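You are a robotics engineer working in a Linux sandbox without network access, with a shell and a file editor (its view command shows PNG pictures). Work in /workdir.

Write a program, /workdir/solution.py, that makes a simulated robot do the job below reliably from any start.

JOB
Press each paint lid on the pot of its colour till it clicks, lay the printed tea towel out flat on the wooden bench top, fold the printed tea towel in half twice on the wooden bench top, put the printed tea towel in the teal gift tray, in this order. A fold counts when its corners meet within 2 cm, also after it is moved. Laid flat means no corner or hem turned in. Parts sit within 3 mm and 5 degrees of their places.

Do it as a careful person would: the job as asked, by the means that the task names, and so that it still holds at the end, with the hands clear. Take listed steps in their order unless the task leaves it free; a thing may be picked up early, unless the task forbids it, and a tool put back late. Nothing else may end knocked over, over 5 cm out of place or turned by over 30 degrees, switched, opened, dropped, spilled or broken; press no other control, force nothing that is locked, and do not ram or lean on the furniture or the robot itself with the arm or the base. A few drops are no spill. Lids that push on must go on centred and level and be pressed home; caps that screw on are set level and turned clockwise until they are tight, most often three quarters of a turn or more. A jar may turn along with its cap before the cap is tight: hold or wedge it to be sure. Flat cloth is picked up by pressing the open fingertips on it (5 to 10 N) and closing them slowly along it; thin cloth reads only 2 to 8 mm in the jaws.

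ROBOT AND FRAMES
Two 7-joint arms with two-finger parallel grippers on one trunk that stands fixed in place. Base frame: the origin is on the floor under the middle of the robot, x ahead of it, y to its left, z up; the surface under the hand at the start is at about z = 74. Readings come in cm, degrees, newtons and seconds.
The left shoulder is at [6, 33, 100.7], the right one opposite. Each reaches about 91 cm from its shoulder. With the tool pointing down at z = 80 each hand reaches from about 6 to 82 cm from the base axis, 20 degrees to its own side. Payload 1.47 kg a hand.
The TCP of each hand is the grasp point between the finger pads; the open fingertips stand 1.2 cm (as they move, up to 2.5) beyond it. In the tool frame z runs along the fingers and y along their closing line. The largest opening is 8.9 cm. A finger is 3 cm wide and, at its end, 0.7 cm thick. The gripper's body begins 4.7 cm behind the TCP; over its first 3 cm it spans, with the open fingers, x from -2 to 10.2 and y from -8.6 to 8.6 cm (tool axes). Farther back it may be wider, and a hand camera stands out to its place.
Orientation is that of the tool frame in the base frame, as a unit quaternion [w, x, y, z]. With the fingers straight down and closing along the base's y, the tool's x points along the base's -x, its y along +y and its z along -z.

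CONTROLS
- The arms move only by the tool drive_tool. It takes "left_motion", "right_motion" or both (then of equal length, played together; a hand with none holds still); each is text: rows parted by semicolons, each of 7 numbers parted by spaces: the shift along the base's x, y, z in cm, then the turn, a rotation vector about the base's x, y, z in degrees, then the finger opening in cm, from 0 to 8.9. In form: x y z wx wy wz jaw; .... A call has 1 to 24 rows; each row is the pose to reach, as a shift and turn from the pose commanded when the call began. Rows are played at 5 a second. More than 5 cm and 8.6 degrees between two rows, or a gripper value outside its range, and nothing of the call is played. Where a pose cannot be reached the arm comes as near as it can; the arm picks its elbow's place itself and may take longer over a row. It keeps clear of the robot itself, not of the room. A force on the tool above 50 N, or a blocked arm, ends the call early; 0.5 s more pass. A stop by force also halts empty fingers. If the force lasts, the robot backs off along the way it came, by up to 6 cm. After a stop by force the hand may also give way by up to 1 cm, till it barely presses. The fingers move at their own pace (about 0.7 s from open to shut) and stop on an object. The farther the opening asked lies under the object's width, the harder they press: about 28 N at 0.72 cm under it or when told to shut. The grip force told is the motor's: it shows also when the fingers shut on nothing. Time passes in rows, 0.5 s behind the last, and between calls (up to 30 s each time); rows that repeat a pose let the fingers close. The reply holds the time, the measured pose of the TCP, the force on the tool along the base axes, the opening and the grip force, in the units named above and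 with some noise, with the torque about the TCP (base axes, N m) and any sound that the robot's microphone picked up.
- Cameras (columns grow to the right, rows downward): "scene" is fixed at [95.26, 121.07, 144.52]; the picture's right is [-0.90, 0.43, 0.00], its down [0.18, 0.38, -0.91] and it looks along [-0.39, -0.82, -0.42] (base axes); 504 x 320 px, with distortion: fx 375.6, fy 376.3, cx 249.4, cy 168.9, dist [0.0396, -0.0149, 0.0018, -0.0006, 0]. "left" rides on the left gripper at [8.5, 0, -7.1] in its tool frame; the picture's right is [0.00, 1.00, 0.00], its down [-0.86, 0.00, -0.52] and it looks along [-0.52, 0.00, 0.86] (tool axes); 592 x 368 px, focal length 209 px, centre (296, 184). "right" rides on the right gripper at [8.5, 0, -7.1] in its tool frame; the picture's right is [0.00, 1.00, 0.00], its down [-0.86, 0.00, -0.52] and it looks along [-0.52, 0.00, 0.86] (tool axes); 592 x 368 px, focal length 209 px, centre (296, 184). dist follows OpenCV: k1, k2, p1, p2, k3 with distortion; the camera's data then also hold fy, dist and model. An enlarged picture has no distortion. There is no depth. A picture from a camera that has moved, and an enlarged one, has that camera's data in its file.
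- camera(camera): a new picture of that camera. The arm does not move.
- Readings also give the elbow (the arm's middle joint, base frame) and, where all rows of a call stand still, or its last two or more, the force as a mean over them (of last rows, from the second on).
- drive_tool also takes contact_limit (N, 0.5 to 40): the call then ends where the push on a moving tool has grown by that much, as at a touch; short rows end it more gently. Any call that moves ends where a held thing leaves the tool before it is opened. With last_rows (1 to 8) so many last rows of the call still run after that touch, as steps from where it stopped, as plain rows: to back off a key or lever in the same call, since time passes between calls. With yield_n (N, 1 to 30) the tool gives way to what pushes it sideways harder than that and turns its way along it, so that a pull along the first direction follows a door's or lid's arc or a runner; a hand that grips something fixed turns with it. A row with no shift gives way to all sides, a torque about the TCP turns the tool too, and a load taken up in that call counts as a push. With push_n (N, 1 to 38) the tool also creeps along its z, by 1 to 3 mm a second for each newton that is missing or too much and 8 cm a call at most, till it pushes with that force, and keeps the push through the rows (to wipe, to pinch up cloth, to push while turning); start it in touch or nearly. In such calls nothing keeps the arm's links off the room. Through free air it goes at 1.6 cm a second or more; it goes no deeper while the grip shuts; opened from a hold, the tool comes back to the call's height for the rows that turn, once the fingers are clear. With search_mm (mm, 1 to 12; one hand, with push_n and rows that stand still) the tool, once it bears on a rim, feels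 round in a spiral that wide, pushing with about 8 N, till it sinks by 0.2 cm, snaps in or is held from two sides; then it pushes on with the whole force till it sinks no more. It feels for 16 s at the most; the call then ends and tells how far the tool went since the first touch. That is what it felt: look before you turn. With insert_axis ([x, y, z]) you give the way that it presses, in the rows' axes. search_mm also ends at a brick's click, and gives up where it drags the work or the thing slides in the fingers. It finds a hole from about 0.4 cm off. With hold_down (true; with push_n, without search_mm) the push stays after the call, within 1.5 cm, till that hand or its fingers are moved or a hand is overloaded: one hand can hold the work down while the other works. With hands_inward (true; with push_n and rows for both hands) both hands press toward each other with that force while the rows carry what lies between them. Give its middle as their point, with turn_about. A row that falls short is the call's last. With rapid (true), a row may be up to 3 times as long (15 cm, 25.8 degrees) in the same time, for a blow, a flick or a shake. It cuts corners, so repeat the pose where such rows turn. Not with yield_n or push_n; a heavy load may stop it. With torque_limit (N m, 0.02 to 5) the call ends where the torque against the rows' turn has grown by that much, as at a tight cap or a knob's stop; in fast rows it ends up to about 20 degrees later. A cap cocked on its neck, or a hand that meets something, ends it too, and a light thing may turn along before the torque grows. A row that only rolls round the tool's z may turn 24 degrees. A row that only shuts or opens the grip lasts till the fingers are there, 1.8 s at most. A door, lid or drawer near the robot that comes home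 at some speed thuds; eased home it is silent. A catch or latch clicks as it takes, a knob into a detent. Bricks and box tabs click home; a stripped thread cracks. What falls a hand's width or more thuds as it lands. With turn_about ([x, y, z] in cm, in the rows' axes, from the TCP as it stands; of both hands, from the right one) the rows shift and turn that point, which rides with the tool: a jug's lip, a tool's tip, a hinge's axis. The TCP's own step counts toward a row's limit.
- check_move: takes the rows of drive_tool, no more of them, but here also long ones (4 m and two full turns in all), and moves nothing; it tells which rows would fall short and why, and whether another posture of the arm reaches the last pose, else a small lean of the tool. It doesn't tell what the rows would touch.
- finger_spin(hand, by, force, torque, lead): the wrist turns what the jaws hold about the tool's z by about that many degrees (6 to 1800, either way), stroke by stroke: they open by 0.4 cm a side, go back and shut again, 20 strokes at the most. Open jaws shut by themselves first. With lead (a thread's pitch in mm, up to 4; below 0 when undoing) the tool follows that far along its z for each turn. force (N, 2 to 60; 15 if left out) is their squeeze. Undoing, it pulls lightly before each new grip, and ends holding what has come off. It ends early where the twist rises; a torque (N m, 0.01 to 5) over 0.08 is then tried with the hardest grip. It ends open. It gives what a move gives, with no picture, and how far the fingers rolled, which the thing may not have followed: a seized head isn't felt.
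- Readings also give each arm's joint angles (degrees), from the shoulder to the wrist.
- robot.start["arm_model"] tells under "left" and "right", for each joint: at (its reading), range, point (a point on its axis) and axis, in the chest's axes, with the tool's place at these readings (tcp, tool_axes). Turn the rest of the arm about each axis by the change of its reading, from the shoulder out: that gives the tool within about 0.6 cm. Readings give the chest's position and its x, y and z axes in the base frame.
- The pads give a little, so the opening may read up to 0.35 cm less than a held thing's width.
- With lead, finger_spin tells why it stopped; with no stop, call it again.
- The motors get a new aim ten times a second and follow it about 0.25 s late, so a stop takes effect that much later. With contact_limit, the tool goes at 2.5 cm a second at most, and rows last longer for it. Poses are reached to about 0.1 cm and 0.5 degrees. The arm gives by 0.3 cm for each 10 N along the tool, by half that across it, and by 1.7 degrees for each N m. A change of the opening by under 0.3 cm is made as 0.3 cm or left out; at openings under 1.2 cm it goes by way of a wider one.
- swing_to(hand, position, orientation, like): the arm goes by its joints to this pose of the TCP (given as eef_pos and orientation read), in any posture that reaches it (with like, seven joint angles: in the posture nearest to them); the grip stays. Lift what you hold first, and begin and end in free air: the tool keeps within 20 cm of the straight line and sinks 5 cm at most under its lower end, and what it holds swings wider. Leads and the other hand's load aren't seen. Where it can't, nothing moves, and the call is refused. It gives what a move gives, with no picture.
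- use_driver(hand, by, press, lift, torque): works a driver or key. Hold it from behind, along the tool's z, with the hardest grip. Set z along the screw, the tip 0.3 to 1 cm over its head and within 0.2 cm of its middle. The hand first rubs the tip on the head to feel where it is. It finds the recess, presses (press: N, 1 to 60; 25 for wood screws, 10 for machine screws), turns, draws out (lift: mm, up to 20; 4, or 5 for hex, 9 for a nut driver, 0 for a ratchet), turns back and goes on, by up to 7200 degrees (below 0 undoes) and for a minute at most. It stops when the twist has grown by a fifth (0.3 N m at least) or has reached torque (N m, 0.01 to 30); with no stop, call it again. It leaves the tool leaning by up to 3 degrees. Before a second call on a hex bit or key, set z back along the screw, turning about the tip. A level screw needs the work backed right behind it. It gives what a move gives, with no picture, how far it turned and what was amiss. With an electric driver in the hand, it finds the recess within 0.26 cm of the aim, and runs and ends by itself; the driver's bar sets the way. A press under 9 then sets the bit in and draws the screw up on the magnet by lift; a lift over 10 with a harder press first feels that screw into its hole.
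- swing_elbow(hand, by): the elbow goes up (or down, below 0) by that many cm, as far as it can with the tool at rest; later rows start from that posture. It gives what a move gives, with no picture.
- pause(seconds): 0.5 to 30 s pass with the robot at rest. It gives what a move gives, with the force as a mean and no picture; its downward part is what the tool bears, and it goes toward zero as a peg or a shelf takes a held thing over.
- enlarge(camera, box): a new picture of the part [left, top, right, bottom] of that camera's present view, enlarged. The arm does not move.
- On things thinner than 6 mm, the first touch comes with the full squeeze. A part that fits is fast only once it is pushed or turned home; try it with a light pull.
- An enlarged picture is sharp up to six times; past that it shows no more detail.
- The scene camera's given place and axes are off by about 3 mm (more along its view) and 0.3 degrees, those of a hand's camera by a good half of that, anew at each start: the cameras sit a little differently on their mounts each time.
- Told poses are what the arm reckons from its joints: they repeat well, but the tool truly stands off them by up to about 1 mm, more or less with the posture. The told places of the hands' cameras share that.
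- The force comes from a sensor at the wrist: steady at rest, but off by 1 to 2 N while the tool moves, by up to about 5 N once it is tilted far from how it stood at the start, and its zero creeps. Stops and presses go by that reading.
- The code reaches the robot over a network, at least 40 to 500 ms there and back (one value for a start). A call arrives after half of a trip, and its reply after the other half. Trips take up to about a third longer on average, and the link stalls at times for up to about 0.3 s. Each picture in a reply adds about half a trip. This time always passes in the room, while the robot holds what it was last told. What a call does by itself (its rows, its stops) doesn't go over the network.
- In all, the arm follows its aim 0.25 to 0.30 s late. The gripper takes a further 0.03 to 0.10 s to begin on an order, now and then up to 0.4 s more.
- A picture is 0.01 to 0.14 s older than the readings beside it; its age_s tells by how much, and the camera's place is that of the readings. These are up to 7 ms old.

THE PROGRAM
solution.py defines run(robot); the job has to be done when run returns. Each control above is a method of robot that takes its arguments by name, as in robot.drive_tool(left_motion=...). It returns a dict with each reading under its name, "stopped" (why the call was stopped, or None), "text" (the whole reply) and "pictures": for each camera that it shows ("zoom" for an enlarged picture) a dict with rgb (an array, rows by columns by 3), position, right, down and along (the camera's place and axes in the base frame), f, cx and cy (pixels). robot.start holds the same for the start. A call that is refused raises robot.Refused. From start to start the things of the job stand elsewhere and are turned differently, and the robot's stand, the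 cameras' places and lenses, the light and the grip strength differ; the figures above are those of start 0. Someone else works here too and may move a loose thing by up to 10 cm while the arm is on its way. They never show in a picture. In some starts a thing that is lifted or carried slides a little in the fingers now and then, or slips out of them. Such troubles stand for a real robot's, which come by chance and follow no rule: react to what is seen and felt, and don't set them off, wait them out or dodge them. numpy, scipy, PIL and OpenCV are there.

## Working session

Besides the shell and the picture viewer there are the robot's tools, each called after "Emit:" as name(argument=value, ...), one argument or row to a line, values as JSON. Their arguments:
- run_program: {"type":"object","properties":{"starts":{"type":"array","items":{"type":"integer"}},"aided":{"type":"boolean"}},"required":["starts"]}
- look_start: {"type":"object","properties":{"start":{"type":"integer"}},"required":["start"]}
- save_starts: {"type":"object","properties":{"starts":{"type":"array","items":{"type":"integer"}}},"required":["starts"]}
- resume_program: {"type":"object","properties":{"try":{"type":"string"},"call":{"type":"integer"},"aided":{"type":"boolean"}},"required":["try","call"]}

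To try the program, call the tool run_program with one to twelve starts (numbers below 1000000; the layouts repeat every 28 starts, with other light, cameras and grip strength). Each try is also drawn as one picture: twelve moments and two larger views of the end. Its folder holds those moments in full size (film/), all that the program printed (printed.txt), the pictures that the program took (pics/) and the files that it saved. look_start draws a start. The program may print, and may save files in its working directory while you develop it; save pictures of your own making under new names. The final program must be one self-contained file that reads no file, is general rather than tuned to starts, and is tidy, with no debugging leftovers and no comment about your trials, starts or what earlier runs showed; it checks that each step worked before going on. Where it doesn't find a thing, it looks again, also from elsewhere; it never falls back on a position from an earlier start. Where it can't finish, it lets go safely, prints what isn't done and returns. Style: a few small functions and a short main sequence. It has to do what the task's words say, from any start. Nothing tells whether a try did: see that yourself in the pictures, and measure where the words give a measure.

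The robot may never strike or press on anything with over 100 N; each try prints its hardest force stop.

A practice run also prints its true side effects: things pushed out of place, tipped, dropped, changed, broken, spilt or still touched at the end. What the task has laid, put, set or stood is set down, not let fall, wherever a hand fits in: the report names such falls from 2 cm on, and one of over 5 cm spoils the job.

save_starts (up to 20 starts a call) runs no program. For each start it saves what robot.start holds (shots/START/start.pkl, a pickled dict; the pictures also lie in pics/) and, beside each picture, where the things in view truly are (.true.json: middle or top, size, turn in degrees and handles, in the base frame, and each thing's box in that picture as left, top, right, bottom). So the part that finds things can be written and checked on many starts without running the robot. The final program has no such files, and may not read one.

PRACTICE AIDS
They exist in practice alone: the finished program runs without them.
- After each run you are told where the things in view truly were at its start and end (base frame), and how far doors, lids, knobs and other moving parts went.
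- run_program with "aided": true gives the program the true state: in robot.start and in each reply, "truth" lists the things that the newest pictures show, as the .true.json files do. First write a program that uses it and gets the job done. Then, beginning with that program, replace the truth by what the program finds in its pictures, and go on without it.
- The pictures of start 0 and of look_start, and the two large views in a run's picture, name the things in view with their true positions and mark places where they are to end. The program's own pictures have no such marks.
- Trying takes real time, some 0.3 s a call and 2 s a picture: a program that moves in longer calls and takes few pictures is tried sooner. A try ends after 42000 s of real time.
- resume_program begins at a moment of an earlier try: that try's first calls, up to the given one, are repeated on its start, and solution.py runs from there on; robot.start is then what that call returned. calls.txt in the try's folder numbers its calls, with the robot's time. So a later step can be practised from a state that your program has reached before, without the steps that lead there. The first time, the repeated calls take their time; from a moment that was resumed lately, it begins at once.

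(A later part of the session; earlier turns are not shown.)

```bash
cd /workdir; cat src/cloth.py
```

```text
X, Y = np.eye(2)
FACING = {"left": 270.0, "right": 90.0}
CROSSWISE = {"left": 180.0, "right": 90.0}
BITES, GAP, HEM, INSET, FINGER = (3.0, 3.4, 3.8), 1.2, 2.1, 1.5, 0.7
LAYER, HALF_LAYER, TRAY_FLOOR = 0.13, 0.05, 0.4
LET_FALL = (1.3, 0, 0), (2, 0, 0), (2.7, 0, 0.1), (3.4, 0, 0.3), (3.4, 0, 0.8), (3.4, 0, 2), (3.4, 0, 3.2)
PAT_DOWN = (1.3, 0, 0), (2.3, 0, 0.5), (3.4, 0, 0.9), (3.4, 0, 0.9), (2.4, 1, 0.8), (1.4, 2, 0.2), (1.4, 2, 0), (1.4, 2, 1), (1.4, 2, 5.5)
LEAVE = (1.3, 0, 0), (2, 0, 0), (2.5, 0, 0.3), (2.5, 0, 1.5), (2.5, 0, 3.2)
PROBES = 4.5, 2.2, 1.8, 1.4, 1.0, 0.6
Bite = collections.namedtuple("Bite", "xy out yaw")
Pile = collections.namedtuple("Pile", "thickness level depth gap force")
Edge = collections.namedtuple("Edge", "way pile insets yaws")
SINGLE, DOUBLE, FOURFOLD = Pile(LAYER, 0.4, 3.0, GAP, 6), Pile(0.22, 1.1, 3.2, GAP, 9.5), Pile(0.43, 1.1, 2.8, GAP, 13.5)
LOOSE_EDGES = [Edge(way, SINGLE, (inset, 2.5), (270, yaw)) for way, yaw in ((90, 90), (22, 270)) for inset in (2.5, 4.5)]
NEAR_EDGE = Edge(90, SINGLE, (INSET, INSET), (270, 90))
LEFT_EDGE = Edge(0, DOUBLE, (INSET, 2.8), (270, 270))
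LAST_FOLD = Edge(0, FOURFOLD, (3.0, 3.0), (270, 270))


def way_of(ends):
    """The way from an edge's right end, which is given last, to its left one."""
    return unit(ends[0] - ends[1])


def raised(p, by):
    return p + vec(0, 0, by, 0, 0, 0)


def level_reach(hand, p, limit=63.8):
    """The pose, leaning as far as it takes to reach it, but so that both fingertips stay on one level."""
    way = toward(p[3]) * np.sign(toward(p[3]) @ (p[:2] - SHOULDER[hand][:2]))
    p = p.copy()
    for _ in range(15):
        if stretch(hand, p) > limit and way @ unit(p[:2] - SHOULDER[hand][:2]) > 0.3:
            p += vec(0, 0, 0.04, 0, *(2 * way))
    return reachable(hand, p, limit + 0.4)


def levelled(poses, limit=63.8):
    """The poses within reach; a right hand that stands before the left one leans along with it, so that the wrists keep apart."""
    leaning = {h: level_reach(h, p, limit) for h, p in poses.items()}
    if len(poses) == 2 and poses["left"][0] > poses["right"][0] + 8:
        leaning["right"] = level_reach("right", poses["right"] + leaning["left"] - poses["left"], limit)
    return leaning


def abreast(middle, height, span, yaws=FACING, across=Y):
    """Poses for both hands; across points from the right one to the left one."""
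    return {h: reachable(h, pose(middle + SIDE[h] * across * span / 2, TOP + height, yaws[h] + heading(across) - 90)) for h in HANDS}


def over(hand, xy, height, yaw=180.0):
    return {hand: reachable(hand, pose(xy, TOP + height, yaw))}


def apart(bot):
    return norm(bot.pose("left")[:3] - bot.pose("right")[:3])


def carry(bot, *stations, **options):
    """Takes the hands through the stations and makes sure that they got there."""
    if any(p[2] < TOP + 15 and norm(p[4:]) > 42 for station in stations for p in station.values()):
        raise Setback("a place is out of reach")
    stopped = bot.follow({h: [s[h] for s in stations] for h in stations[0]}, **options)["stopped"]
    if stopped or bot.misses(stations[-1]):
        raise Setback(stopped or "a hand fell short")


def visit(bot, station, **options):
    """Takes empty hands as near as they get to a place to look from, if need be in a fresh posture."""
    for _ in range(2):
        if bot.follow({h: [p] for h, p in station.items()}, **options)["stopped"] or not bot.misses(station):
            return
        for h in station:
            bot.relax(h)


class Bench:
    """The bench's near edge, the tray, and the middle of the free lane to the right of it."""

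    def __init__(self, bot):
        self.bot = bot
        for xy in ((48, 25), (40, 40), (55, 30), (45, 15)):
            self.post = over("left", xy, 42)
            visit(bot, self.post, jaw=OPEN)
            pic = bot.look("left")
            if self.find_tray(pic):
                break
        else:
            raise Setback("the tray is not to be seen")
        self.post = over("left", (48, max(25, self.tray[1] + 2)), 42)
        self.lane = np.clip(0, self.tray[1] - 45, self.tray[1] - 39)
        scene = Scene(pic, TOP, ((10, self.lane - 5), (60, self.lane + 22)))
        self.edge = np.median(scene.xy[np.argmax(ndi.binary_opening(scene.wood, iterations=3) | scene.cloth, 0), 0, 0])
        self.area = vec(self.edge, self.lane - 27), vec(self.edge + 76, self.tray[1] + 24)

    def find_tray(self, *pics):
        """The tray is what shows teal both on the level of its rim and on that of its foot."""
        levels = [(Scene(pic, TOP), Scene(pic, TOP + TRAY_HEIGHT)) for pic in pics]
        teal = ndi.binary_opening(np.any([foot.teal & rim.teal for foot, rim in levels], 0), iterations=2)
        if not teal.any():
            return False
        middle, size, angle = cv2.minAreaRect(np.float32(levels[0][0].xy[largest(ndi.binary_dilation(teal, iterations=20), teal) & teal]))
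        log("TRAYSEEN", vec(*middle), vec(*size), angle, TRUTH.get("towel tray", {}).get("top"), TRUTH.get("towel tray", {}).get("yaw"))
        if abs(np.sort(size) - TRAY_SIZE).max() > 2.5:
            return False
        self.tray, self.tray_way = vec(*middle), toward(nearest_turn(angle + 90 * (size[1] > size[0]), 90, 180))
        return True

    def beyond_wall(self, xy):
        return (abs((xy - self.tray) @ np.array([right_of(self.tray_way), self.tray_way]).T) - TRAY_SIZE / 2).max(-1)

    def holds(self, scene):
        """Whether the towel lies within the tray's walls."""
        return np.percentile(self.beyond_wall(scene.points()), 99) < 0.5

    def free(self, xy, margin):
        """Whether these places keep that far from the bench's edge and the tray's walls."""
        return (abs(self.beyond_wall(xy)) > margin) & (xy > self.area[0] + margin - (2.5, 0)).all(-1)

    def has_room(self, bite, opening):
        middle, half = bite.xy + bite.out * opening / 2, toward(bite.yaw + 90) * (opening / 2 + 0.3)
        return self.free(np.linspace(middle - half, middle + half), 1.9).all()

    def see(self, hand, around=None, radius=9, height=0.2, plain=0.0):
        if around is None:
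            return Scene(self.bot.look(hand), TOP + height, self.area)
        return Scene(self.bot.look(hand), TOP + height, (np.maximum(around - radius, self.area[0]), around + radius), 0.1 if radius < 15 else 0.2, plain)

    def overview(self):
        visit(self.bot, self.post | over("right", (self.edge + 27, self.lane - 6.5), 38, 90), jaw=OPEN)
        for h in HANDS:
            self.bot.relax(h)
        self.find_tray(self.bot.look("left"))
        return self.see("right")

    def close_view(self, xy):
        visit(self.bot, over("left", self.bot.pose("left")[:2] + 12 * Y, 22, self.bot.pose("left")[3]))
        visit(self.bot, self.post | over("right", xy + 3 * X, 22), jaw=OPEN)
        self.find_tray(self.bot.look("left"))
        scene = self.see("right", height=0.5)
        log("FOLDED", vec(*cv2.minAreaRect(np.float32(scene.points()))[1]), scene.area(), TW())
        return scene

    def tray_view(self):
        visit(self.bot, over("right", self.bot.pose("right")[:2] - 8 * Y, 16, self.bot.pose("right")[3]))
        visit(self.bot, over("left", self.tray, 26, 90) | over("right", (self.edge + 20, self.tray[1] - 45), 24), jaw=OPEN)
        scene = Scene(self.bot.look("left"), TOP + 0.9, (self.tray - 18, self.tray + 18), 0.1)
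        log("INTRAY", self.tray, vec(*cv2.minAreaRect(np.float32(scene.points()))[0]), vec(*cv2.minAreaRect(np.float32(scene.points()))[1]), scene.area(), TW())
        return scene

    def ends_below(self, guesses, side, height, radius=9):
        """Each hand's close view of its end of an edge."""
        return np.array([self.see(h, guesses[i], radius, height, 0.01).ends(way_of(guesses), side)[i] for i, h in enumerate(HANDS)])


def above(bites, height):
    return levelled({h: pose(bite.xy, TOP + height, bite.yaw) for h, bite in bites.items()})


def finger_loads(bot, hand, unloaded, spread):
    """The sum of the forces on the two fingertips, and by how much the outer one bears more."""
    force, torque = np.split(bot.wrench(hand) - unloaded, 2)
    torque = 100 * torque - np.cross(TIP * pointing(bot.pose(hand)), force)
    return force[2], 2 * torque[:2] @ right_of(spread) / max(spread @ spread, 1)


def stroke(bot, bites, jaws, thickness, base, force, heights=(8, 3.5, 1.5), balanced=False):
    """One fingertip holds the cloth down at the bite, while the other one, farther out and that much lower, goes through these openings."""
    def touching(h, jaw):
        slope = drops[h] / (max(jaw, 0 if jaws[-1] else 3) + FINGER)
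        height = bases[h] + drops[h] - slope * (jaw + FINGER) / 2
        return pose(bites[h].xy + bites[h].out * jaw / 2, TOP + height, bites[h].yaw, -bites[h].out * np.degrees(slope))

    def at(jaw):
        return {h: advance(touching(h, jaw) + leans[h], TIP - tip_length(jaw)) for h in bites}

    bases, drops = dict.fromkeys(bites, base + 0.05), {h: 1.2 * thickness * norm(bite.out) for h, bite in bites.items()}
    hardest = {h: max((raised(touching(h, jaw), 2) for jaw in jaws), key=lambda p: stretch(h, p)) for h in bites}
    leans = {h: p - hardest[h] for h, p in levelled(hardest).items()}
    carry(bot, *({h: reachable(h, raised(p, z), 64.2) for h, p in at(jaws[0]).items()} for z in heights), jaw=jaws[0])
    unloaded, now = {h: bot.wrench(h) for h in bites}, at(jaws[0])
    carry(bot, now, step=0.4)
    for _ in range(8):
        loads = {h: finger_loads(bot, h, unloaded[h], bite.out * (jaws[0] + FINGER)) for h, bite in bites.items()}
        log("LOAD", *[vec(*loads[h], drops[h], bases[h]) for h in bites])
        if all(press - balanced * abs(excess) > 0.6 * force for press, excess in loads.values()):
            break
        for h, (press, excess) in loads.items():
            tilt = -0.09 * np.clip(excess / press, -1, 1) if balanced and press > 3 else 0
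            drops[h] += tilt
            bases[h] += np.clip((press - force) / 20, -force / 25, 0.6) - tilt / 2
        bot.play({h: [[*motion(now[h], p), jaws[0]]] for h, p in at(jaws[0]).items()})
        now = at(jaws[0])
    log("PRESS")
    if max(loads.values())[0] > 35:
        raise Setback("the fingers stand on something")
    bot.play({h: [[*motion(now[h], at(jaw)[h]), jaw] for jaw in jaws] for h in bites})
    if balanced:
        log("AFTER", *[vec(*finger_loads(bot, h, unloaded[h], bite.out * (jaws[-1] + FINGER))) for h, bite in bites.items()])


def pinch(bot, bench, bites, opening, thickness, base=0.0, force=7):
    """Ploughs the cloth up against the inner fingertip and lifts it. Returns whether the fingers hold any."""
    if not all(bench.has_room(bite, opening) for bite in bites.values()):
        raise Setback("no room for the fingers")
    stroke(bot, bites, (*np.arange(opening, 1.3, -0.5), 0), thickness, base, force)
    bot.follow({h: [p] for h, p in above(bites, 2.7 + thickness).items()}, step=1.5)
    return all(0.15 < bot.width(h) < 2.5 for h in bites)


def release(bot, outs, steps):
    """Opens outward only, so that the hem between the fingers falls that way; steps give opening, advance and rise."""
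    rows = {}
    for h, out in outs.items():
        way, back = rotation(bot.pose(h)).apply([[0, 1, 0], [0, 0, -1]])
        way, back = way * np.sign(way[:2] @ out), back if back[0] < 0 else vec(0, 0, 1)
        rows[h] = [[*(way * jaw / 2 + vec(*out, 0) * ahead + back * max(rise, -way[2] * jaw)), 0, 0, 0, jaw] for jaw, ahead, rise in steps]
    bot.play(rows)


def grip_spots(bench, scene, hand):
    points = scene.xy[ndi.distance_transform_edt(scene.cloth) * scene.cell > 2.6]
    return points[bench.free(points, 5.2) & (abs(norm(points - SHOULDER[hand][:2]) - 49) < 29) & (SIDE[hand] * (points[:, 1] - bench.lane) > -20)]


def take_at(bot, bench, hand, spot, across, outward):
    yaw = heading(spot - SHOULDER[hand][:2]) + 180
    if stretch(hand, pose(spot, TOP + 3)) < 63.8:
        yaw = nearest_turn(heading(across) + 90, 180, 180)
    out = toward(nearest_turn(yaw + 90, heading(outward), 180))
    for opening, *touch in ((4.0, 0, 0.3, 7), (6.0, 0.25, 0, 12)):
        if pinch(bot, bench, {hand: Bite(spot - out * opening / 2, out, yaw)}, opening, *touch):
            return
    raise Setback("the fingers did not get the towel")


def take_anywhere(bot, bench, scene, hand, away_from, spare_tries=0):
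    """Pinches the top layer as far from that point as the hand can, and tries elsewhere if more than one comes up."""
    spots = grip_spots(bench, scene, hand)
    if not len(spots):
        raise Setback("the towel is out of reach")
    for spare in range(spare_tries, -1, -1):
        spot = spots[np.argmax(norm(spots - away_from))]
        spots = spots[norm(spots - spot) > 5]
        take_at(bot, bench, hand, spot, spot - away_from, spot - scene.points().mean(0))
        log("PINCHED", hand, bot.width(hand))
        if bot.width(hand) < 2 * LAYER or not spare or not len(spots):
            return
        drop_end(bot, hand)


def take_corner(bot, bench, hand, corner, depth, yaw):
    bite = Bite(corner.xy + corner.short * INSET + corner.long * depth, -corner.long, nearest_turn(heading(corner.short), yaw, 180))
    return bench.has_room(bite, depth + GAP) and pinch(bot, bench, {hand: bite}, depth + GAP, LAYER)


def drop_end(bot, hand):
    carry(bot, over(hand, bot.pose(hand), 2.5, bot.pose(hand)[3]), step=3)
    bot.play({hand: [[0, 0, rise, 0, 0, 0, 3.5] for rise in (0, 3, 7)]})


def fetch(bot, bench):
    """The left hand brings the towel into the lane. Returns the right hand's view of it and where it was let go."""
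    for offset in (8, -12, 24):
        visit(bot, over("left", bench.tray + (15, offset), 30, 270) | over("right", (bench.edge + 22, bench.lane - 32), 30, 90))
        scene = bench.see("left", height=2)
        if len(grip_spots(bench, scene, "left")):
            break
    take_anywhere(bot, bench, scene, "left", scene.points().mean(0) + (10, 10))
    end = vec(bench.edge + 50, bench.lane + 22)
    carry(bot, over("left", bot.pose("left")[:2] - (4, 4), 36), over("left", (bench.edge + 5, bench.lane + 2), 46))
    carry(bot, over("left", end, 8), step=3.5)
    drop_end(bot, "left")
    visit(bot, bench.post | over("right", (bench.edge + 20, bench.lane + 3), 23, 90), jaw=OPEN)
    bot.relax("right")
    scene = bench.see("right")
    log("FETCHED", TW())
    return scene, end


def trail(bot, bench, scene, away_from):
    """The right hand drags the towel up over the bench's edge, so that a corner comes last. Returns how far it went."""
    start, end = vec(bench.edge - 5, min(bench.lane + 10, 0)), vec(bench.edge + 57, bench.lane - 13)
    take_anywhere(bot, bench, scene, "right", away_from, 2)
    carry(bot, over("right", bot.pose("right"), 15), over("right", (bench.edge + 13, bench.lane), 50), over("right", start, 58))
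    carry(bot, over("right", start, 44), over("right", (start + end) / 2, 20), over("right", end, 8), over("right", end - (17, 9), 17), step=4.2)
< truncated lines 290-409 >
...t, above(hold.bites, 2.8), step=1.5)
        elif pile is DOUBLE:
            carry(bot, hold.lifted(0, 2.5), hold.lifted(7, 6.5, 0.4), step=2)
            if bench.see(HANDS[far], hold.ends[far], 12).cover(hold.ends[far] - 2 * X, 4) > 0.06:
                return False
        else:
            carry(bot, hold.lifted(0, 2.5), hold.lifted(0, 6.5), step=2)
            if not 0.29 < bot.width("left") < 0.85:
                return False
        return min(map(bot.width, HANDS)) > 0.15
    return False


def take_edge(bot, bench, scene, edge):
    """Lifts all layers of the edge by its two ends."""
    hold = Hold(edge, scene.ends(scene.axis(toward(edge.way))))
    for deeper in (0, 0.4, 0.8):
        carry(bot, above({h: bite._replace(xy=bite.xy + (hold.depth - 1.2) * bite.out) for h, bite in hold.bites.items()}, 10), jaw=OPEN)
        hold = Hold(edge, bench.ends_below(hold.ends, -1, edge.pile.level), deeper)
        log("ENDS", round(edge.pile.thickness / 0.11), deeper, *hold.ends, TW())
        if not hold.possible(bench):
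            raise Setback("the edge is out of shape")
        held = close_on(bot, bench, hold)
        log("HELD", held, *[bot.width(h) for h in HANDS], *[bot.pose(h)[:3] for h in HANDS], TW())
        if held:
            return hold
        carry(bot, hold.lifted(-0.3, 2), hold.lifted(-0.5, 0.3 + edge.pile.thickness), step=1.5)
        release(bot, {h: bite.out for h, bite in hold.bites.items()}, LET_FALL)
    raise Setback("the fingers did not get the whole edge")


def set_down(bot, goal, out):
    carry(bot, *({h: p + vec(*(-back * out), rise, 0, 0, 0) for h, p in goal.items()} for back, rise in ((2, 3), (0, 1.2), (0, 0.4), (0, 0))), step=2.5)


def comb_out(bot, bench, yaws, span):
    """Hangs the towel in front of the bench, draws it up over the edge and lays it down at full length."""
    length, tail = LONG - HEM, vec(max(bench.edge + 4, 27), bench.lane + max(0, 31 - span) / 2)
    too_far = norm(tail + (LONG, span / 2) - SHOULDER["left"][:2]) - 80
    tail[1] += np.clip(too_far, 0, 2)
    way = toward(np.clip(1.5 * (too_far - 4), 0, 4.5))
    grip = span, yaws, -right_of(way)
    front, end = tail - way * (tail[0] - bench.edge + 5), tail + way * length
    carry(bot, abreast(front + (15, 2), 30, span - 1, {h: (bot.pose(h)[3] + yaws[h]) / 2 for h in HANDS}), abreast(front, LONG + 2, *grip))
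    carry(bot, *(abreast(xy, z, *grip) for xy, z in ((front, LONG - 10), (front + 31 * way, 7), (end - 6 * way, 4))), step=3.8)
    set_down(bot, {h: p - vec(*(2.7 * way), 0, 0, 0, 0) for h, p in abreast(end + 2.7 * way, 0.85, *grip).items()}, way)
    release(bot, dict.fromkeys(HANDS, way), PAT_DOWN)
    log("COMBED", tail, TW())


def loose_edge(bench, scene):
    """A short edge that the hands can take, with an end that the print shows to be a corner."""
    for edge in LOOSE_EDGES if scene.area() > 0.62 * LONG * SHORT else ():
        across = scene.axis(toward(edge.way))
        ends = scene.ends(across)
        known = any(norm(c.xy - end) < 3 and abs(c.short @ across) > 0.8 for c in scene.corners(0.6) for end in ends)
        if known and Hold(edge, ends).possible(bench):
            return edge


def spread(bot, bench, scene, edge):
    """Combs the towel out by this loose edge, or else by a short edge that is first found in the heap."""
    if edge:
        take_edge(bot, bench, scene, edge)
        yaws = dict(zip(HANDS, edge.yaws))
        comb_out(bot, bench, yaws, pull_taut(bot, bench, yaws, SHORT - sum(edge.insets))[0])
    else:
        take_ear(bot, bench, take_diagonal(bot, bench, scene))
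        span, twist = pull_taut(bot, bench, CROSSWISE, SHORT - 2)
        comb_out(bot, bench, FACING | {"left": 90 if twist < 0 and span > 25 else 270}, span)


def flatten(bot, bench):
    """Returns the view of the flat towel, if it comes to that."""
    passes = 0
    for turn in range(25):
        scene = bench.overview()
        edge = passes < 3 and loose_edge(bench, scene)
        log("VIEW_flat", turn, scene.lies_flat(), edge and edge.way, scene.cloth.sum() * 0.04 / 1680, TW(), [(np.round(c.xy, 1).tolist(), round(c.flaw, 2)) for c in scene.corners(1)])
        if passes and scene.lies_flat() and Hold(NEAR_EDGE, scene.ends(scene.axis(Y))).possible(bench):
            return scene
        LATE(bot)
        if bot.time_left() < 0:
            break
        passes = passes + 1 if edge else 0
        try:
            spread(bot, bench, scene, edge)
        except Setback as trouble:
            log("SETBACK", trouble, [f.name for f in _tb.extract_tb(trouble.__traceback__)][1:])
            let_go(bot, bench)
            passes *= 3


def turn_over(bot, bench, scene, edge, low, high, arc):
    """Lifts the edge toward the opposite one, whose middle is first drawn within these bounds. Returns the hold and the ends of the lower half."""
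    ends = scene.ends(scene.axis(toward(edge.way)), 1)
    across, hold = way_of(ends), take_edge(bot, bench, scene, edge)
    ends += ends.mean(0).clip(low, high) - ends.mean(0)
    carry(bot, *(hold.poses(ends.mean(0) - right_of(across) * back, across, side, height) for back, height, side in arc), step=2.8)
    ends = bench.ends_below(ends, 1, edge.pile.level, 8.5)
    log("TAILS", *ends, norm(ends[0] - ends[1]) - hold.length, TW())
    if abs(norm(ends[0] - ends[1]) - hold.length) > 3:
        raise Setback("the lower half is out of shape")
    return hold, ends


def lay_on(bot, bench, hold, ends, goal):
    """Sets the ends of the held edge down at the goal, which moves along with the ends of the lower half if they slide ahead."""
    for last in (False, False, True):
        across, slid = way_of(goal), np.zeros(2)
        set_down(bot, hold.poses(goal.mean(0), across, 1, 0.9), right_of(across))
        with contextlib.suppress(Setback):
            slid = ((bench.ends_below(ends, 1, SINGLE.level, 6) - ends) @ right_of(across)).clip(0, 2.5)
        log("SLID", slid, TW())
        if last or max(slid) < 0.7:
            return goal.mean(0), across
        ends, goal = (points + np.outer(slid, right_of(across)) for points in (ends, goal))


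def fold_along(bot, bench, scene):
    """Turns the near half over onto the far one."""
    arc = (29, 26, 0), (22, 20.5, 0), (14, 13, 0)
    hold, ends = turn_over(bot, bench, scene, NEAR_EDGE, None, (max(bench.edge + 28, 55), bench.tray[1] - 40), arc)
    across = way_of(ends)
    goal = ends + np.outer((-0.2, 0.5), right_of(across)) - 0.5 * across
    carry(bot, hold.poses(goal.mean(0) - 6 * right_of(across), way_of(goal), 1, 7), step=2.8)
    middle, across = lay_on(bot, bench, hold, ends, goal)
    log("DOWN", *[bot.pose(h)[:3] for h in HANDS], TW())
    release(bot, dict.fromkeys(HANDS, right_of(across)), PAT_DOWN)
    carry(bot, hold.poses(middle, across, 1, 10))
    log("CORNERS 0", *ends, TW())
    return bench.close_view(middle - X * LONG / 4)


def fold_across(bot, bench, scene):
    """Turns the left half over onto the right one, corners on corners, and smooths its edge outward."""
    arc = (25, 13, 0), (16, 12, 0), (10, 9, 0.4), (6, 7, 0.7)
    hold, ends = turn_over(bot, bench, scene, LEFT_EDGE, (0, min(-14, bench.tray[1] - 38)), None, arc)
    across = way_of(ends)
    out = right_of(across)
    middle = ends[0] + (0.25 - hold.length / 2) * across + 0.4 * out
    set_down(bot, hold.poses(middle, across, 1, 0.9), out)
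    log("DOWN", *[bot.pose(h)[:3] for h in HANDS], TW())
    release(bot, dict.fromkeys(HANDS, out), LET_FALL)
    log("LOOSE", TW())
    stroke(bot, hold.bites_for(middle - 2.8 * out, across, 1), np.arange(1.3, 6, 0.5), -0.12, 0.55, 3.5, (4, 1.5))
    bot.play({h: [[0, 0, rise, 0, 0, 0, 6.2] for rise in (1, 3)] for h in HANDS})
    carry(bot, hold.poses(middle, across, 1, 6), hold.poses(middle, across, 1, 10))
    return bench.close_view(middle + Y * SHORT / 4)


def put_in_tray(bot, bench, scene):
    """Lifts the folded towel by its last fold and draws it into the tray over the far wall."""
    hold, across = take_edge(bot, bench, scene, LAST_FOLD), bench.tray_way
    start, angle, far = hold.ends.mean(0), heading(way_of(hold.ends)), right_of(across)
    along = (scene.points() - scene.ends(scene.axis(X)).mean(0)) @ toward(angle)
    middle = bench.tray - (np.percentile(along, (1, 99)).mean() + 0.4) * across
    way = (0, 0, 11), (0, 0.05, 17), (0.1, 0.3, 21), (0.5, 0.7, 22), (1, 1, 22)
    carry(bot, *(hold.poses(start + (middle + 11.5 * far - start) * gone, toward(angle + (heading(across) - angle) * turned), -1, height)
                 for gone, turned, height in way), step=3.5)
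    log("HUNG", bot.width("left"), bot.width("right"), bot.force("left"), bot.force("right"), TW())
    descent = (11.5, 17.5), (6, 16), (1.5, 12.5), (-2.3, 8), (-5.3, 5.5)
    carry(bot, *(hold.poses(middle + ahead * far, across, -1, height) for ahead, height in descent), step=2)
    set_down(bot, hold.poses(middle - 9.6 * far, across, -1, 1.1), -far)
    release(bot, dict.fromkeys(HANDS, -far), LEAVE)
    carry(bot, *(hold.poses(middle - 9.6 * far, across, -1, height) for height in (5, 10)))
    return bench.tray_view()


def corner_below(bot, bench, hand, guess, ways, level, yaw):
    """The outline's corner as it is seen from straight above."""
    carry(bot, over(hand, guess + 7 * toward(yaw), 8, yaw), jaw=OPEN)
    corner = bench.see(hand, guess, 7, level + 0.4, 0.01).corner(*ways, guess)
    log("OUTLINE", corner, *ways, TW())
    return corner


def pile_heights(bot, hand, spots, level, yaw):
    """The heights at which the shut fingertips rest on these spots, up to the first one that lacks a layer.

    The arm gives outward as it presses, which is made up for."""
    now, heights = pose(spots[0], TOP + level + 3.5, yaw), []
    carry(bot, {hand: raised(now, 2)}, jaw=0)
    carry(bot, {hand: now})
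    for xy in spots:
        pressed = pose(xy - 0.2 * unit(xy - SHOULDER[hand][:2]), TOP + level - 0.05, yaw)
        hop = (now, 3.5), (now, 3.5), (xy, 3.5), (xy, 1.6), (xy, 0.7)
        path = *(pose(place, TOP + level + z, yaw) for place, z in hop[0 if heights else 3:]), pressed, pressed
        stopped, now = bot.play({hand: [[*motion(now, p), 0] for p in path]})["stopped"], pressed
        if stopped:
            raise Setback(stopped)
        heights.append(bot.pose(hand)[2] - TOP - level)
        if heights[-1] < max(heights[:2]) - HALF_LAYER:
            break
    bot.play({hand: [[0, 0, rise, 0, 0, 0, 0] for rise in (2, 5.5)]})
    return heights


def inner_edge(bot, bench, hand, start, out, level, yaw):
    """How far short of the outline the shortest layer ends, and how high the pile is where its hems lie on one another."""
    insets = [inset for inset in PROBES if bench.free(start + (FINGER - inset) * out, 1.9)]
    if len(insets) < 3:
        raise Setback("the corners lie against a wall")
    heights = pile_heights(bot, hand, start + np.outer(FINGER - vec(*insets), out), level, yaw)
    log("PROBES", out, np.round(heights, 3).tolist(), TW())
    full = max(heights[:2])
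    profile = [*zip(heights, insets), (full - 2 * HALF_LAYER, insets[-1] - 0.4)]
    low = next(i for i, (height, _) in enumerate(profile) if height < full - HALF_LAYER)
    return np.interp(full - HALF_LAYER, *zip(profile[low], profile[low - 1])) if low else insets[0], max(heights)


def corner_gap(bot, bench, hand, scene, hem, level):
    """How far apart the four corners lie: the outline shows the outermost ones, and the pile gets thinner where the innermost one ends."""
    ways = np.array([right_of(hem), hem])
    yaws = [nearest_turn(heading(way) + 90, 135, 180) for way in ways]
    corner, gaps, rims = corner_below(bot, bench, hand, scene.corner(*ways), ways, level, yaws[0]), np.zeros(2), np.zeros(2)
    for i in range(2):
        gaps[i], rims[i] = inner_edge(bot, bench, hand, corner - 1.8 * ways[1 - i], ways[i], level, yaws[i])
        if norm(gaps) > tolerance(bot):
            return norm(gaps)
    excess = rims.mean() - pile_heights(bot, hand, [scene.points().mean(0)], level, yaws[1])[0]
    moved = ways @ (corner_below(bot, bench, hand, corner, ways, level, yaws[1]) - corner)
    log("GAUGE", gaps, excess, moved, norm(gaps + (moved - 0.3).clip(0)), TW())
    return max(norm(gaps + (moved - 0.3).clip(0)), 0 if 0.05 < excess < 0.16 else 3)


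def tolerance(bot):
    """The gap between the corners that is let pass: wider as the time for another go runs out."""
    return np.interp(bot.time_left(), (0, 2500, 4000, 9000), (50, 3.2, 2.4, 1.95))


def checked(bot, gap):
    if gap > tolerance(bot):
        raise Setback("the corners lie about %.1f cm apart" % gap)
    return gap


def neat(bot, scene, layers):
    """Passes the view on if the pile shows its share of the towel's area and of its print."""
    log("NEAT", layers, len(scene.hearts), scene.area())
    if len(scene.hearts) < 16 // layers or not 0.93 < scene.area() * layers / (LONG * SHORT) < 1.17:
        checked(bot, 4)
    return scene


def let_go(bot, bench):
    """Lays down in the lane whatever the hands still hold, and lifts them clear."""
    for h in HANDS:
        bot.relax(h)
    holding = [h for h in HANDS if bot.jaw[h] == 0 and bot.width(h) > 0.08]
    if holding and max(bot.pose(h)[2] for h in holding) > TOP + 8:
        middle = np.mean([bot.pose(h)[:2] for h in HANDS], 0)
        spread = {h: (bot.pose(h)[:2] - middle) * min(1, 45 / apart(bot)) for h in HANDS}
        bot.follow({h: [reachable(h, pose(vec(bench.edge + ahead, bench.lane + 3) + spread[h], TOP + height, bot.pose(h)[3]))
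                        for ahead, height in ((16, 42), (36, 25), (36, 5))] for h in HANDS})
    bot.fingers(HANDS, 4)
    for h in sorted(HANDS, key=lambda h: -bot.pose(h)[0]):
        clear = raised(bot.pose(h), max(0, TOP + 14 - bot.pose(h)[2]))
        bot.go(h, *(reachable(h, clear + vec(0, SIDE[h] * aside, 0, 0, 0, 0)) for aside in (0, 10)))


def fold_and_pack(bot, bench, scene):
    """Returns how far apart the corners lay on the bench or lie in the tray, whichever is more."""
    scene = neat(bot, fold_along(bot, bench, scene), 2)
    scene = neat(bot, fold_across(bot, bench, scene), 4)
    log("JUDGE", TW())
    gap = checked(bot, corner_gap(bot, bench, "right", scene, scene.axis(X), 0))
    log("JUDGED", TW())
    scene = neat(bot, put_in_tray(bot, bench, scene), 4)
    if not bench.holds(scene):
        checked(bot, 10)
    return max(gap, checked(bot, corner_gap(bot, bench, "left", scene, scene.axis(Y), TRAY_FLOOR)))


def pack_towel(bot, bench):
    """Begins anew with the flat towel till the corners meet in the tray. Returns how far apart they lie, if it came to that."""
    while bot.time_left() > 0 and (scene := flatten(bot, bench)):
        try:
            return fold_and_pack(bot, bench, scene)
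        except Setback as trouble:
            log("SETBACK", trouble, [f.name for f in _tb.extract_tb(trouble.__traceback__)][1:], TW())
            print("Folding anew:", trouble)
            let_go(bot, bench)
```

```bash
cd /workdir; cat src/dev.py src/devcloth.py src/e30.py src/e32.py src/dry.py; cat tmp/t7.py
```

```text
import os as _os, time as _time, json as _json, traceback as _tb
try:
    START = int(_os.getcwd().split("start")[-1].split("_")[0])
except ValueError:
    START = -1
TRUTH = {}
CAP = [3400]


def log(*a):
    a = [np.round(x, 2).tolist() if isinstance(x, (np.ndarray, float, np.floating)) else x for x in a]
    if START < 0:
        print(*a)
        return
    with open("log.txt", "a") as f:
        print(*a, file=f)


class Spy:
    """Logs every call."""
    def __init__(self, robot):
        self._r = robot
        self.start = robot.start
        self.n = 0
        self.k = 0
        self.t0 = _time.time()
        TRUTH.update({t["name"]: t for t in robot.start.get("truth", [])})
        self.Refused = robot.Refused

    def __getattr__(self, name):
        f = getattr(self._r, name)

        def call(**kw):
            if _time.time() - self.t0 > CAP[0]:
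                raise TimeoutError("cap")
            try:
                rep = f(**kw)
            except Exception as e:
                log("EXC", name, kw, repr(e))
                raise
            self.n += 1
            TRUTH.update({t["name"]: t for t in rep.get("truth", [])})
            head = "#%d [%.0f]" % (self.n, _time.time() - self.t0)
            if name in ("camera", "enlarge"):
                tw = {t["name"]: t for t in rep.get("truth", [])}.get("printed tea towel", {})
                log(head, "PIC", self.k, *kw.values(), tw.get("own_corners", ""), tw.get("lies_open", ""), tw.get("top_z", ""))
                if "truth" in rep:
                    _json.dump(rep["truth"], open("truth%03d.json" % self.k, "w"))
                self.k += 1
            elif "time_s" in rep:
                b = Bot.__new__(Bot); b.state = rep
                hs = [h for h in HANDS if h + "_motion" in kw or kw.get("hand") == h]
                known = ("eef_pos", "orientation", "wrist_force", "ft_torque", "width", "finger_force", "joint angles", "elbow", "mean force", "joints allow")
                extra = [l for l in rep["text"].split("\n") if not l.startswith(("chest", "time_s", "stopped")) and not any(k in l.split(":")[0] for k in known)]
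                log(head, "t=%.1f" % rep["time_s"], "" if name == "drive_tool" else name,
                    *["%s n=%d %s F%s w%.2f j7=%d |" % (h[0], kw.get(h + "_motion", "").count(";") + 1, np.round(b.pose(h), 2).tolist(), b.force(h).tolist(), b.width(h), rep[h + "_joint angles"][6]) for h in hs],
                    {k: v for k, v in kw.items() if "motion" not in k} or "", (rep["stopped"] or "")[:160], extra or "")
            return rep
        return call


def resumed(robot, folder):
    """A bot for a resumed try, with the white balance of that try's first pictures."""
    pics = {}
    for h in HANDS:
        p = _json.load(open("/workdir/runs/%s/pics/000_%s.json" % (folder, h)))
        pics[h] = {k: np.array(v, float) if k in ("position", "right", "down", "along") else v for k, v in p.items()}
        pics[h]["rgb"] = cv2.imread("/workdir/runs/%s/pics/000_%s.png" % (folder, h))[:, :, ::-1].copy()
    spy = Spy(robot)
    spy.start = dict(robot.start, pictures=pics)
    return Bot(spy)


V = {"beyond1": (-0.4, 0.4), "beyond2": 0.5, "along2": 0.35, "aside1": 0.5}


def TW():
    t = TRUTH.get("printed tea towel", {})
    if "own_corners" not in t:
        return ""
    c = np.array(t["own_corners"])
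    return "TW " + " ".join("(%.1f %.1f %.1f)" % (p[0], p[1], p[2] - 74) for p in c) + " xy %.1f xyz %.1f open %s top %.1f" % (
        norm((c[:, None] - c)[..., :2]).max(), norm(c[:, None] - c).max(), t.get("lies_open"), t["top_z"] - 74)


def DIST(p):
    return norm(np.array(TRUTH.get("printed tea towel", {}).get("own_corners", [[0, 0, 0]])) - p[:3]).round(1)


def zoom(bot, hands, tag):
    for h in hands:
        bot.look(h, (166, 130, 426, 292))
    log("Z_" + tag, *[bot.width(h) for h in hands])


def GOOD_ENOUGH(turn):
    return turn >= 3 and TRUTH.get("printed tea towel", {}).get("lies_open", 0) >= 0.93


def LATE(bot):
    if _time.time() - getattr(bot.robot, "t0", 1e18) > CAP[0] - 1100:
        raise TimeoutError("late")


def GROSS():
    c = np.array(TRUTH.get("printed tea towel", {}).get("own_corners", np.zeros((4, 3))))[:, :2]
    c = c[np.argsort(-c[:, 1])]
    if max(norm(c[0] - c[1]), norm(c[2] - c[3])) > 3.5:
        raise Setback("gross fold 1")


def GROSS2():
    c = np.array(TRUTH.get("printed tea towel", {}).get("own_corners", np.zeros((4, 3))))[:, :2]
    if norm(c[:, None] - c).max() > 3.2:
        raise Setback("gross fold 2")


def main(robot):
    CAP[0] = 6300
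    bot = Bot(Spy(robot))
    bench = Bench(bot)
    log("BENCH", bench.edge, bench.lane, TRUTH["wooden bench top"]["top"][0] - 40)
    log("LIDS", shut_pots(bot), _time.time() - bot.robot.t0)
    for attempt in range(8):
        log("CHECK attempt", attempt)
        try:
            pack_towel(bot, bench)
        except Setback as trouble:
            log("SETBACK", trouble, [f.name for f in _tb.extract_tb(trouble.__traceback__)][2:])
            let_go(bot, bench)


def run(robot):
    try:
        main(robot)
    except Exception:
        log(_tb.format_exc())


_set_lid, _count = set_lid, [0]
_seating = seating_pose
P = {}


def seating_pose(bot, colour, paints):
    P["p"] = paints
    return _seating(bot, colour, paints)


def set_lid(bot, goal):
    _count[0] += 1
    if _count[0] == 1 + START % 5:
        if START % 3 == 0:
            log("FORCED FLIP")
            P["lenient"] = True
            return False
        log("FORCED DROP")
        pots = list(P["p"].pots.values())
        gaps = [(a + b) / 2 for a, b in itertools.combinations(pots, 2) if 6.6 < norm(a - b) < 8.6]
        gap = min(gaps, key=lambda g: norm(g - goal[:2]))
        bot.go("right", upright(gap + np.random.default_rng(START).uniform(-1.1, 1.1, 2), 81 + 4 * (START % 2), 180))
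        bot.fingers(["right"], 5.4)
        raise Setback("forced drop")
    if P.pop("lenient", False):
        if not _set_lid(bot, goal):
            bot.shift("right", (0, 0, -2.45))
            bot.fingers(["right"], 4.7)
            bot.shift("right", (0, 0, 2.5))
        return True
    return _set_lid(bot, goal)


def run(robot):
    try:
        CAP[0] = 1300
        bot = Bot(Spy(robot))
        bench = Bench(bot)
        log("BENCH", bench.edge, bench.lane)
        log("LIDS", shut_pots(bot, bench), _time.time() - bot.robot.t0)
        bench.overview()
    except Exception:
        log(_tb.format_exc())


TOP = 76.5
W = {}
_log = log
_init = Plan.__init__
Bot.width = lambda self, h: 0.5
Bot.wrench = lambda self, h: vec(0, 0, 11 if self.pose(h)[2] < TOP + 1.2 else 0, 0, 0, 0)
zoom = lambda *a: None


def fake_look(self, cam, box=None):
    if cam == "scene":
        return None
    p = self.pose(cam); R = rotation(p)
    return dict(position=tcp(p) + R.apply([8.5, 0, -7.1]), right=R.apply([0, 1, 0]), down=R.apply([-.856, 0, -.517]), along=R.apply([-.517, 0, .856]), f=209, cx=296, cy=184, rgb=np.zeros((240, 592, 3), np.uint8))


Bot.look = fake_look


def paint(self, pic, z, low, high, cell):
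    _init(self, pic, z, low, high, cell)
    xy = self.xy; rgb = self.rgb
    rgb[:] = 60
    rgb[xy[..., 0] > W["xn"]] = (140, 110, 88)
    rgb[(abs(xy - W["tray"]) < TRAY_SIZE / 2).all(-1)] = (20, 130, 140)
    o, u, v, a, b = W["towel"]
    q = (xy - o) @ np.array([u, v]).T
    m = (q > 0).all(-1) & (q < (a, b)).all(-1)
    rgb[m] = 235
    rgb[m & (norm((q - STARS[0] + (5.33, 3.5)) % (10.67, 7) - (5.33, 3.5)) < 1.2)] = (50, 80, 190)
    rgb[m & (norm((q - HEARTS[0] + (5.33, 3.5)) % (10.67, 7) - (5.33, 3.5)) < 1.2) & (q[..., 1] > 3) & (q[..., 1] < 32)] = (200, 50, 50)
    rgb[~self.seen] = 0


Plan.__init__ = paint


def log(*a):
    _log(*a)
    b = W.get("bench"); k = str(a[0])
    if k.startswith("#") and b:
        _log("    elbows", b.bot.state["left_elbow"], b.bot.state["right_elbow"], b.bot.state["left_joint angles"], b.bot.state["right_joint angles"])
    if k == "PRESS":
        W["n"] += 1
        if W["n"] == 1:
            W["towel"] = vec(b.edge + 24, b.lane + 2), toward(25), toward(115), 33, 14
        if W["n"] == 2:
            W["towel"] = vec(b.edge + 16, b.lane - 5), toward(-20), toward(70), 33, 14
        if W["n"] == 3:
            s = 1 if START % 2 else -1
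            W["towel"] = vec(b.edge + 7, min(b.lane + 10, 0) - 4), toward(-20 - 36 * s), toward(-20 + 54 * s), 30, 20
        if W["n"] == 4:
            W["towel"] = vec(b.edge + 12, b.lane + 1), toward(-54), toward(36), 30, 30
        if W["n"] == 5:
            W["towel"] = vec(max(b.edge + 4, 27), b.lane - 17.5), X, Y, 40, 35
            if START > 0 and START % 2:
                W["towel"] = vec(b.edge + 18, b.lane + 18), -Y, X, 42, 35
        if W["n"] == 6:
            W["towel"] = vec(max(b.edge + 3, 26), b.lane - 17.5), X, Y, 49, 35.4
    if k == "ENDS" and W["n"] >= 6 and a[1] < 4:
        W["m"] = W.get("m", 0) + 1
        x = max(b.edge + 28, 55) - 24.3
        if W["m"] == 1:
            W["towel"] = vec(x, b.lane - 17.5), X, Y, 24.3, 35
        if W["m"] == 2:
            W["towel"] = W["towel"][:4] + (28,)
        if W["m"] == 3:
            W["towel"] = W["towel"][0] + (0, 8), X, Y, 24.3, 10
    if k == "ENDS" and a[1] == 4:
        W["m"] = 9
    if k == "SHUT" and W.get("m") == 9:
        W["towel"] = W["towel"][0] + (0, 8), X, Y, 24.3, 10
    if k == "HUNG":
        W["towel"] = b.tray - (9.6, 13.15), X, Y, 17.5, 24.3
    if k == "HELD" and W.get("m") == 2:
        W["towel"] = vec(W["towel"][0][0], max(W["towel"][0][1], min(-12, b.tray[1] - 38))), X, Y, 24.3, 17.5


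def run(robot):
    try:
        bot = Bot(Spy(robot))
        W.update(xn=TRUTH["wooden bench top"]["top"][0] - 40, tray=vec(*TRUTH["towel tray"]["top"][:2]), n=0)
        W["towel"] = vec(*TRUTH["printed tea towel"]["centre"][:2]) - (10, 7), X, Y, 20, 14
        W["bench"] = bench = Bench(bot)
        log("BENCH", bench.edge, bench.lane, bench.tray, bench.tray_way)
        bot.go("right", pose((38, -46), 114, 340), pose((58, bench.lane - 36), 85, 180))
        pack_towel(bot, bench)
        log("DONE")
    except Exception:
        log(_tb.format_exc())

wood_colour = lambda pic: (np.log(145 / 93), np.log(93))
Scene.lies_flat = lambda self: self.area() > 1600

white_balance = lambda pic: np.ones(3)
GROSS = GROSS2 = lambda: 0; REPAIR = lambda bot, bench, scene: scene
# offline rehearsal with IK check of every row
import sys; sys.path.insert(0,'tools')
from fake import *
import ik as K
g={}; exec(open('solution.py').read(),g)
class F2(Fake):
    q={'left':None,'right':None}
    def drive_tool(s,**kw):
        st0=s.st
        for h in ('left','right'):
            if h+'_motion' in kw:
                rs=kw[h+'_motion'].split(';'); m=0
                for i in range(1,len(rs)+1):
                    t=s.t; b=g['Bot'].__new__(g['Bot']); b.state=Fake.drive_tool(s,**{h+'_motion':';'.join(rs[:i])}); s.st=st0; s.t=t
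                    m=max(m,g['stretch'](h,b.pose(h)))
                if m>64.35: print('STRETCHWARN',h,round(m,2),b.pose(h).round(1))
        st=Fake.drive_tool(s,**kw); b=g['Bot'].__new__(g['Bot']); b.state=st
        for h in ('left','right'):
            if h+'_motion' in kw and kw[h+'_motion'].count(';')>1:
                p=b.pose(h); q,e=K.ik(h,p)
                rel=p[3]-g['heading'](p[:3]-g['SHOULDER'][h])
                if e>0.3 or not 10<rel<350: print('IKWARN',h,p.round(1),round(e,1),round(rel))
        return st
g['run'](F2(int(sys.argv[1])))
```

```bash
cd /workdir; sed -n 288,412p src/cloth.py
```

```text
    carry(bot, over("right", bot.pose("right"), 15), over("right", (bench.edge + 13, bench.lane), 50), over("right", start, 58))
    carry(bot, over("right", start, 44), over("right", (start + end) / 2, 20), over("right", end, 8), over("right", end - (17, 9), 17), step=4.2)
    bot.relax("right")
    return start, end


def take_tip(bot, bench, start, end):
    """The left hand takes the trailing corner, if that is far enough from the right one. Returns how far."""
    for depth in BITES:
        carry(bot, over("left", start + (17, 0), 23, 270), jaw=OPEN)
        scene = bench.see("left", start + (17, -7), 22)
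        if scene.area() < 10:
            return 0
        tip = scene.farthest(start - end)
        inward = unit(scene.points()[norm(scene.points() - tip) < 8].mean(0) - tip)
        seen = [c for c in scene.corners() if norm(c.xy - tip) < 4]
        log("TIP", depth, norm(tip - end), [(np.round(c.xy, 1).tolist(), round(c.flaw, 2)) for c in scene.corners(1)], bot.width("right"), DIST(bot.pose("right")), DIST(vec(*tip, TOP)))
        if norm(tip - end) < 42:
            return 0
        if take_corner(bot, bench, "left", seen[0] if seen else Corner(tip - right_of(inward) * INSET, inward, right_of(inward), 1), depth, 240):
            return norm(tip - end)
    return 0


def take_diagonal(bot, bench, scene):
    """Returns a span that the hands can spread to."""
    scene, end = (scene, scene.points().mean(0) + (-4, 4)) if len(grip_spots(bench, scene, "right")) else fetch(bot, bench)
    for _ in range(4):
        start, end = trail(bot, bench, scene, end)
        length = take_tip(bot, bench, start, end)
        if length:
            return min(length - 2.5, 44)
        carry(bot, bench.post | over("right", end - (10, 0), 6), jaw={"left": OPEN})
        drop_end(bot, "right")
        scene = bench.overview()
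    raise Setback("no two opposite corners found")


def lay_diagonal(bot, bench, span):
    """Laid down by its diagonal the towel shows its other corners. The right hand lets go."""
    near = vec(max(bench.edge + 6, 29), bench.lane + 20 - span / 2)
    carry(bot, abreast(near + (20, 0), 39, span, CROSSWISE), abreast(near + (36, 0), 37, span, CROSSWISE))
    carry(bot, *(abreast(near + (x, 0), z, span, CROSSWISE) for x, z in ((20, 20), (6, 7), (0, 4.5))), step=4)
    bot.play({"right": [[0, 0, rise, 0, 0, 0, 3.5] for rise in (0, 3, 7)]})


def find_ear(bot, bench):
    """The corner next to the one in the left hand, if it lies open."""
    hold = bot.pose("left")[:2]
    carry(bot, over("right", hold + (24, -19), 24, 90), jaw=OPEN)
    scene = bench.see("right", hold + (28, -12), 22)
    points = scene.points()
    ear = points[np.argmax(points @ toward(25) - 3 * (norm(points - hold) - SHORT).clip(0))]
    short = unit(hold - ear)
    log("EARS", ear, norm(hold - ear), [(np.round(c.xy, 1).tolist(), round(c.flaw, 2), round(heading(c.short) - heading(short))) for c in scene.corners(1)], DIST(bot.pose("left")), DIST(vec(*ear, TOP)))
    seen = [c for c in scene.corners() if norm(c.xy - ear) < 6 and c.short @ short > 0.6]
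    if norm(ear - hold) > 23 - 2 * bool(seen):
        return seen[0] if seen else Corner(ear, -right_of(short), short, 1)


def take_ear(bot, bench, span):
    """The right hand changes from the diagonal to the short edge."""
    for again in (False, True):
        if again:
            take_anywhere(bot, bench, bench.see("right"), "right", bot.pose("left")[:2])
        lay_diagonal(bot, bench, max(apart(bot), span - 3) if again else span)
        for depth in BITES:
            ear = find_ear(bot, bench)
            if not ear:
                break
            if take_corner(bot, bench, "right", ear, depth, 160):
                return
    raise Setback("the fingers did not get the corner")


def pull_taut(bot, bench, yaws, limit):
    """Returns the span at which the held edge is taut, and how it twists the left hand."""
    middle, span = vec(bench.edge + 14, bench.lane + 2), np.clip(apart(bot), 23, 26)
    carry(bot, abreast(middle, 27, span, yaws))
    slack, twist = bot.force("left")[1], bot.state["left_ft_torque"][2]
    while span < limit and slack - bot.force("left")[1] < 4:
        span += 2.5 if span < 27 else 1.2
        carry(bot, abreast(middle, 27, span, yaws))
    log("NOTE U%.1f/%.1f/%.2f" % (span, slack - bot.force("left")[1], bot.state["left_ft_torque"][2] - twist))
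    return min(span, limit, SHORT - 2 * INSET), bot.state["left_ft_torque"][2] - twist


class Hold:
    """The way both hands hold an edge of the towel, and where they have to be for any other place of it."""

    def __init__(self, edge, ends, deeper=0.0):
        self.edge, self.ends, self.depth = edge, ends, edge.pile.depth + deeper
        self.length = norm(ends[0] - ends[1])
        self.bites = self.bites_for(ends.mean(0), way_of(ends), -1)
        self.opening = self.depth + edge.pile.gap

    def bites_for(self, middle, across, side):
        """Side is 1 or -1 for an edge that lies facing to the right or left of its way, and 0 for one that the towel hangs from."""
        out, turn = side * right_of(across), nearest_turn(heading(across), self.edge.way) - 90
        return {h: Bite(middle - out * self.depth + SIDE[h] * across * (self.length / 2 - inset), out, yaw + turn)
                for h, inset, yaw in zip(HANDS, self.edge.insets, self.edge.yaws)}

    def poses(self, middle, across, side, height):
        return {h: reachable(h, pose(bite.xy, TOP + height, bite.yaw), 62.2) for h, bite in self.bites_for(middle, across, side).items()}

    def lifted(self, back, height, flat=1):
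        across = way_of(self.ends)
        return self.poses(self.ends.mean(0) + right_of(across) * back, across, -flat, height)

    def possible(self, bench):
        return (way_of(self.ends) @ toward(self.edge.way) > 0.85 and 15.5 < norm(self.bites["left"].xy - self.bites["right"].xy) < SHORT
                and all(bench.has_room(bite, self.opening) and 22.5 < norm(bite.xy - SHOULDER[h][:2]) < 77 for h, bite in self.bites.items()))


def close_on(bot, bench, hold):
    """Returns whether all layers came up with the fingers."""
    pile, far = hold.edge.pile, np.argmax(hold.ends[:, 0])
    stroke(bot, hold.bites, (*np.arange(hold.opening, 1.3, -0.5), 0), pile.thickness, 0, pile.force, (5.5, 3, 1.5), pile is FOURFOLD)
    log("SHUT", *map(bot.width, HANDS), TW())
    with contextlib.suppress(Setback):
        if pile is SINGLE:
            carry(bot, above(hold.bites, 2.8), step=1.5)
        elif pile is DOUBLE:
            carry(bot, hold.lifted(0, 2.5), hold.lifted(7, 6.5, 0.4), step=2)
            if bench.see(HANDS[far], hold.ends[far], 12).cover(hold.ends[far] - 2 * X, 4) > 0.06:
```

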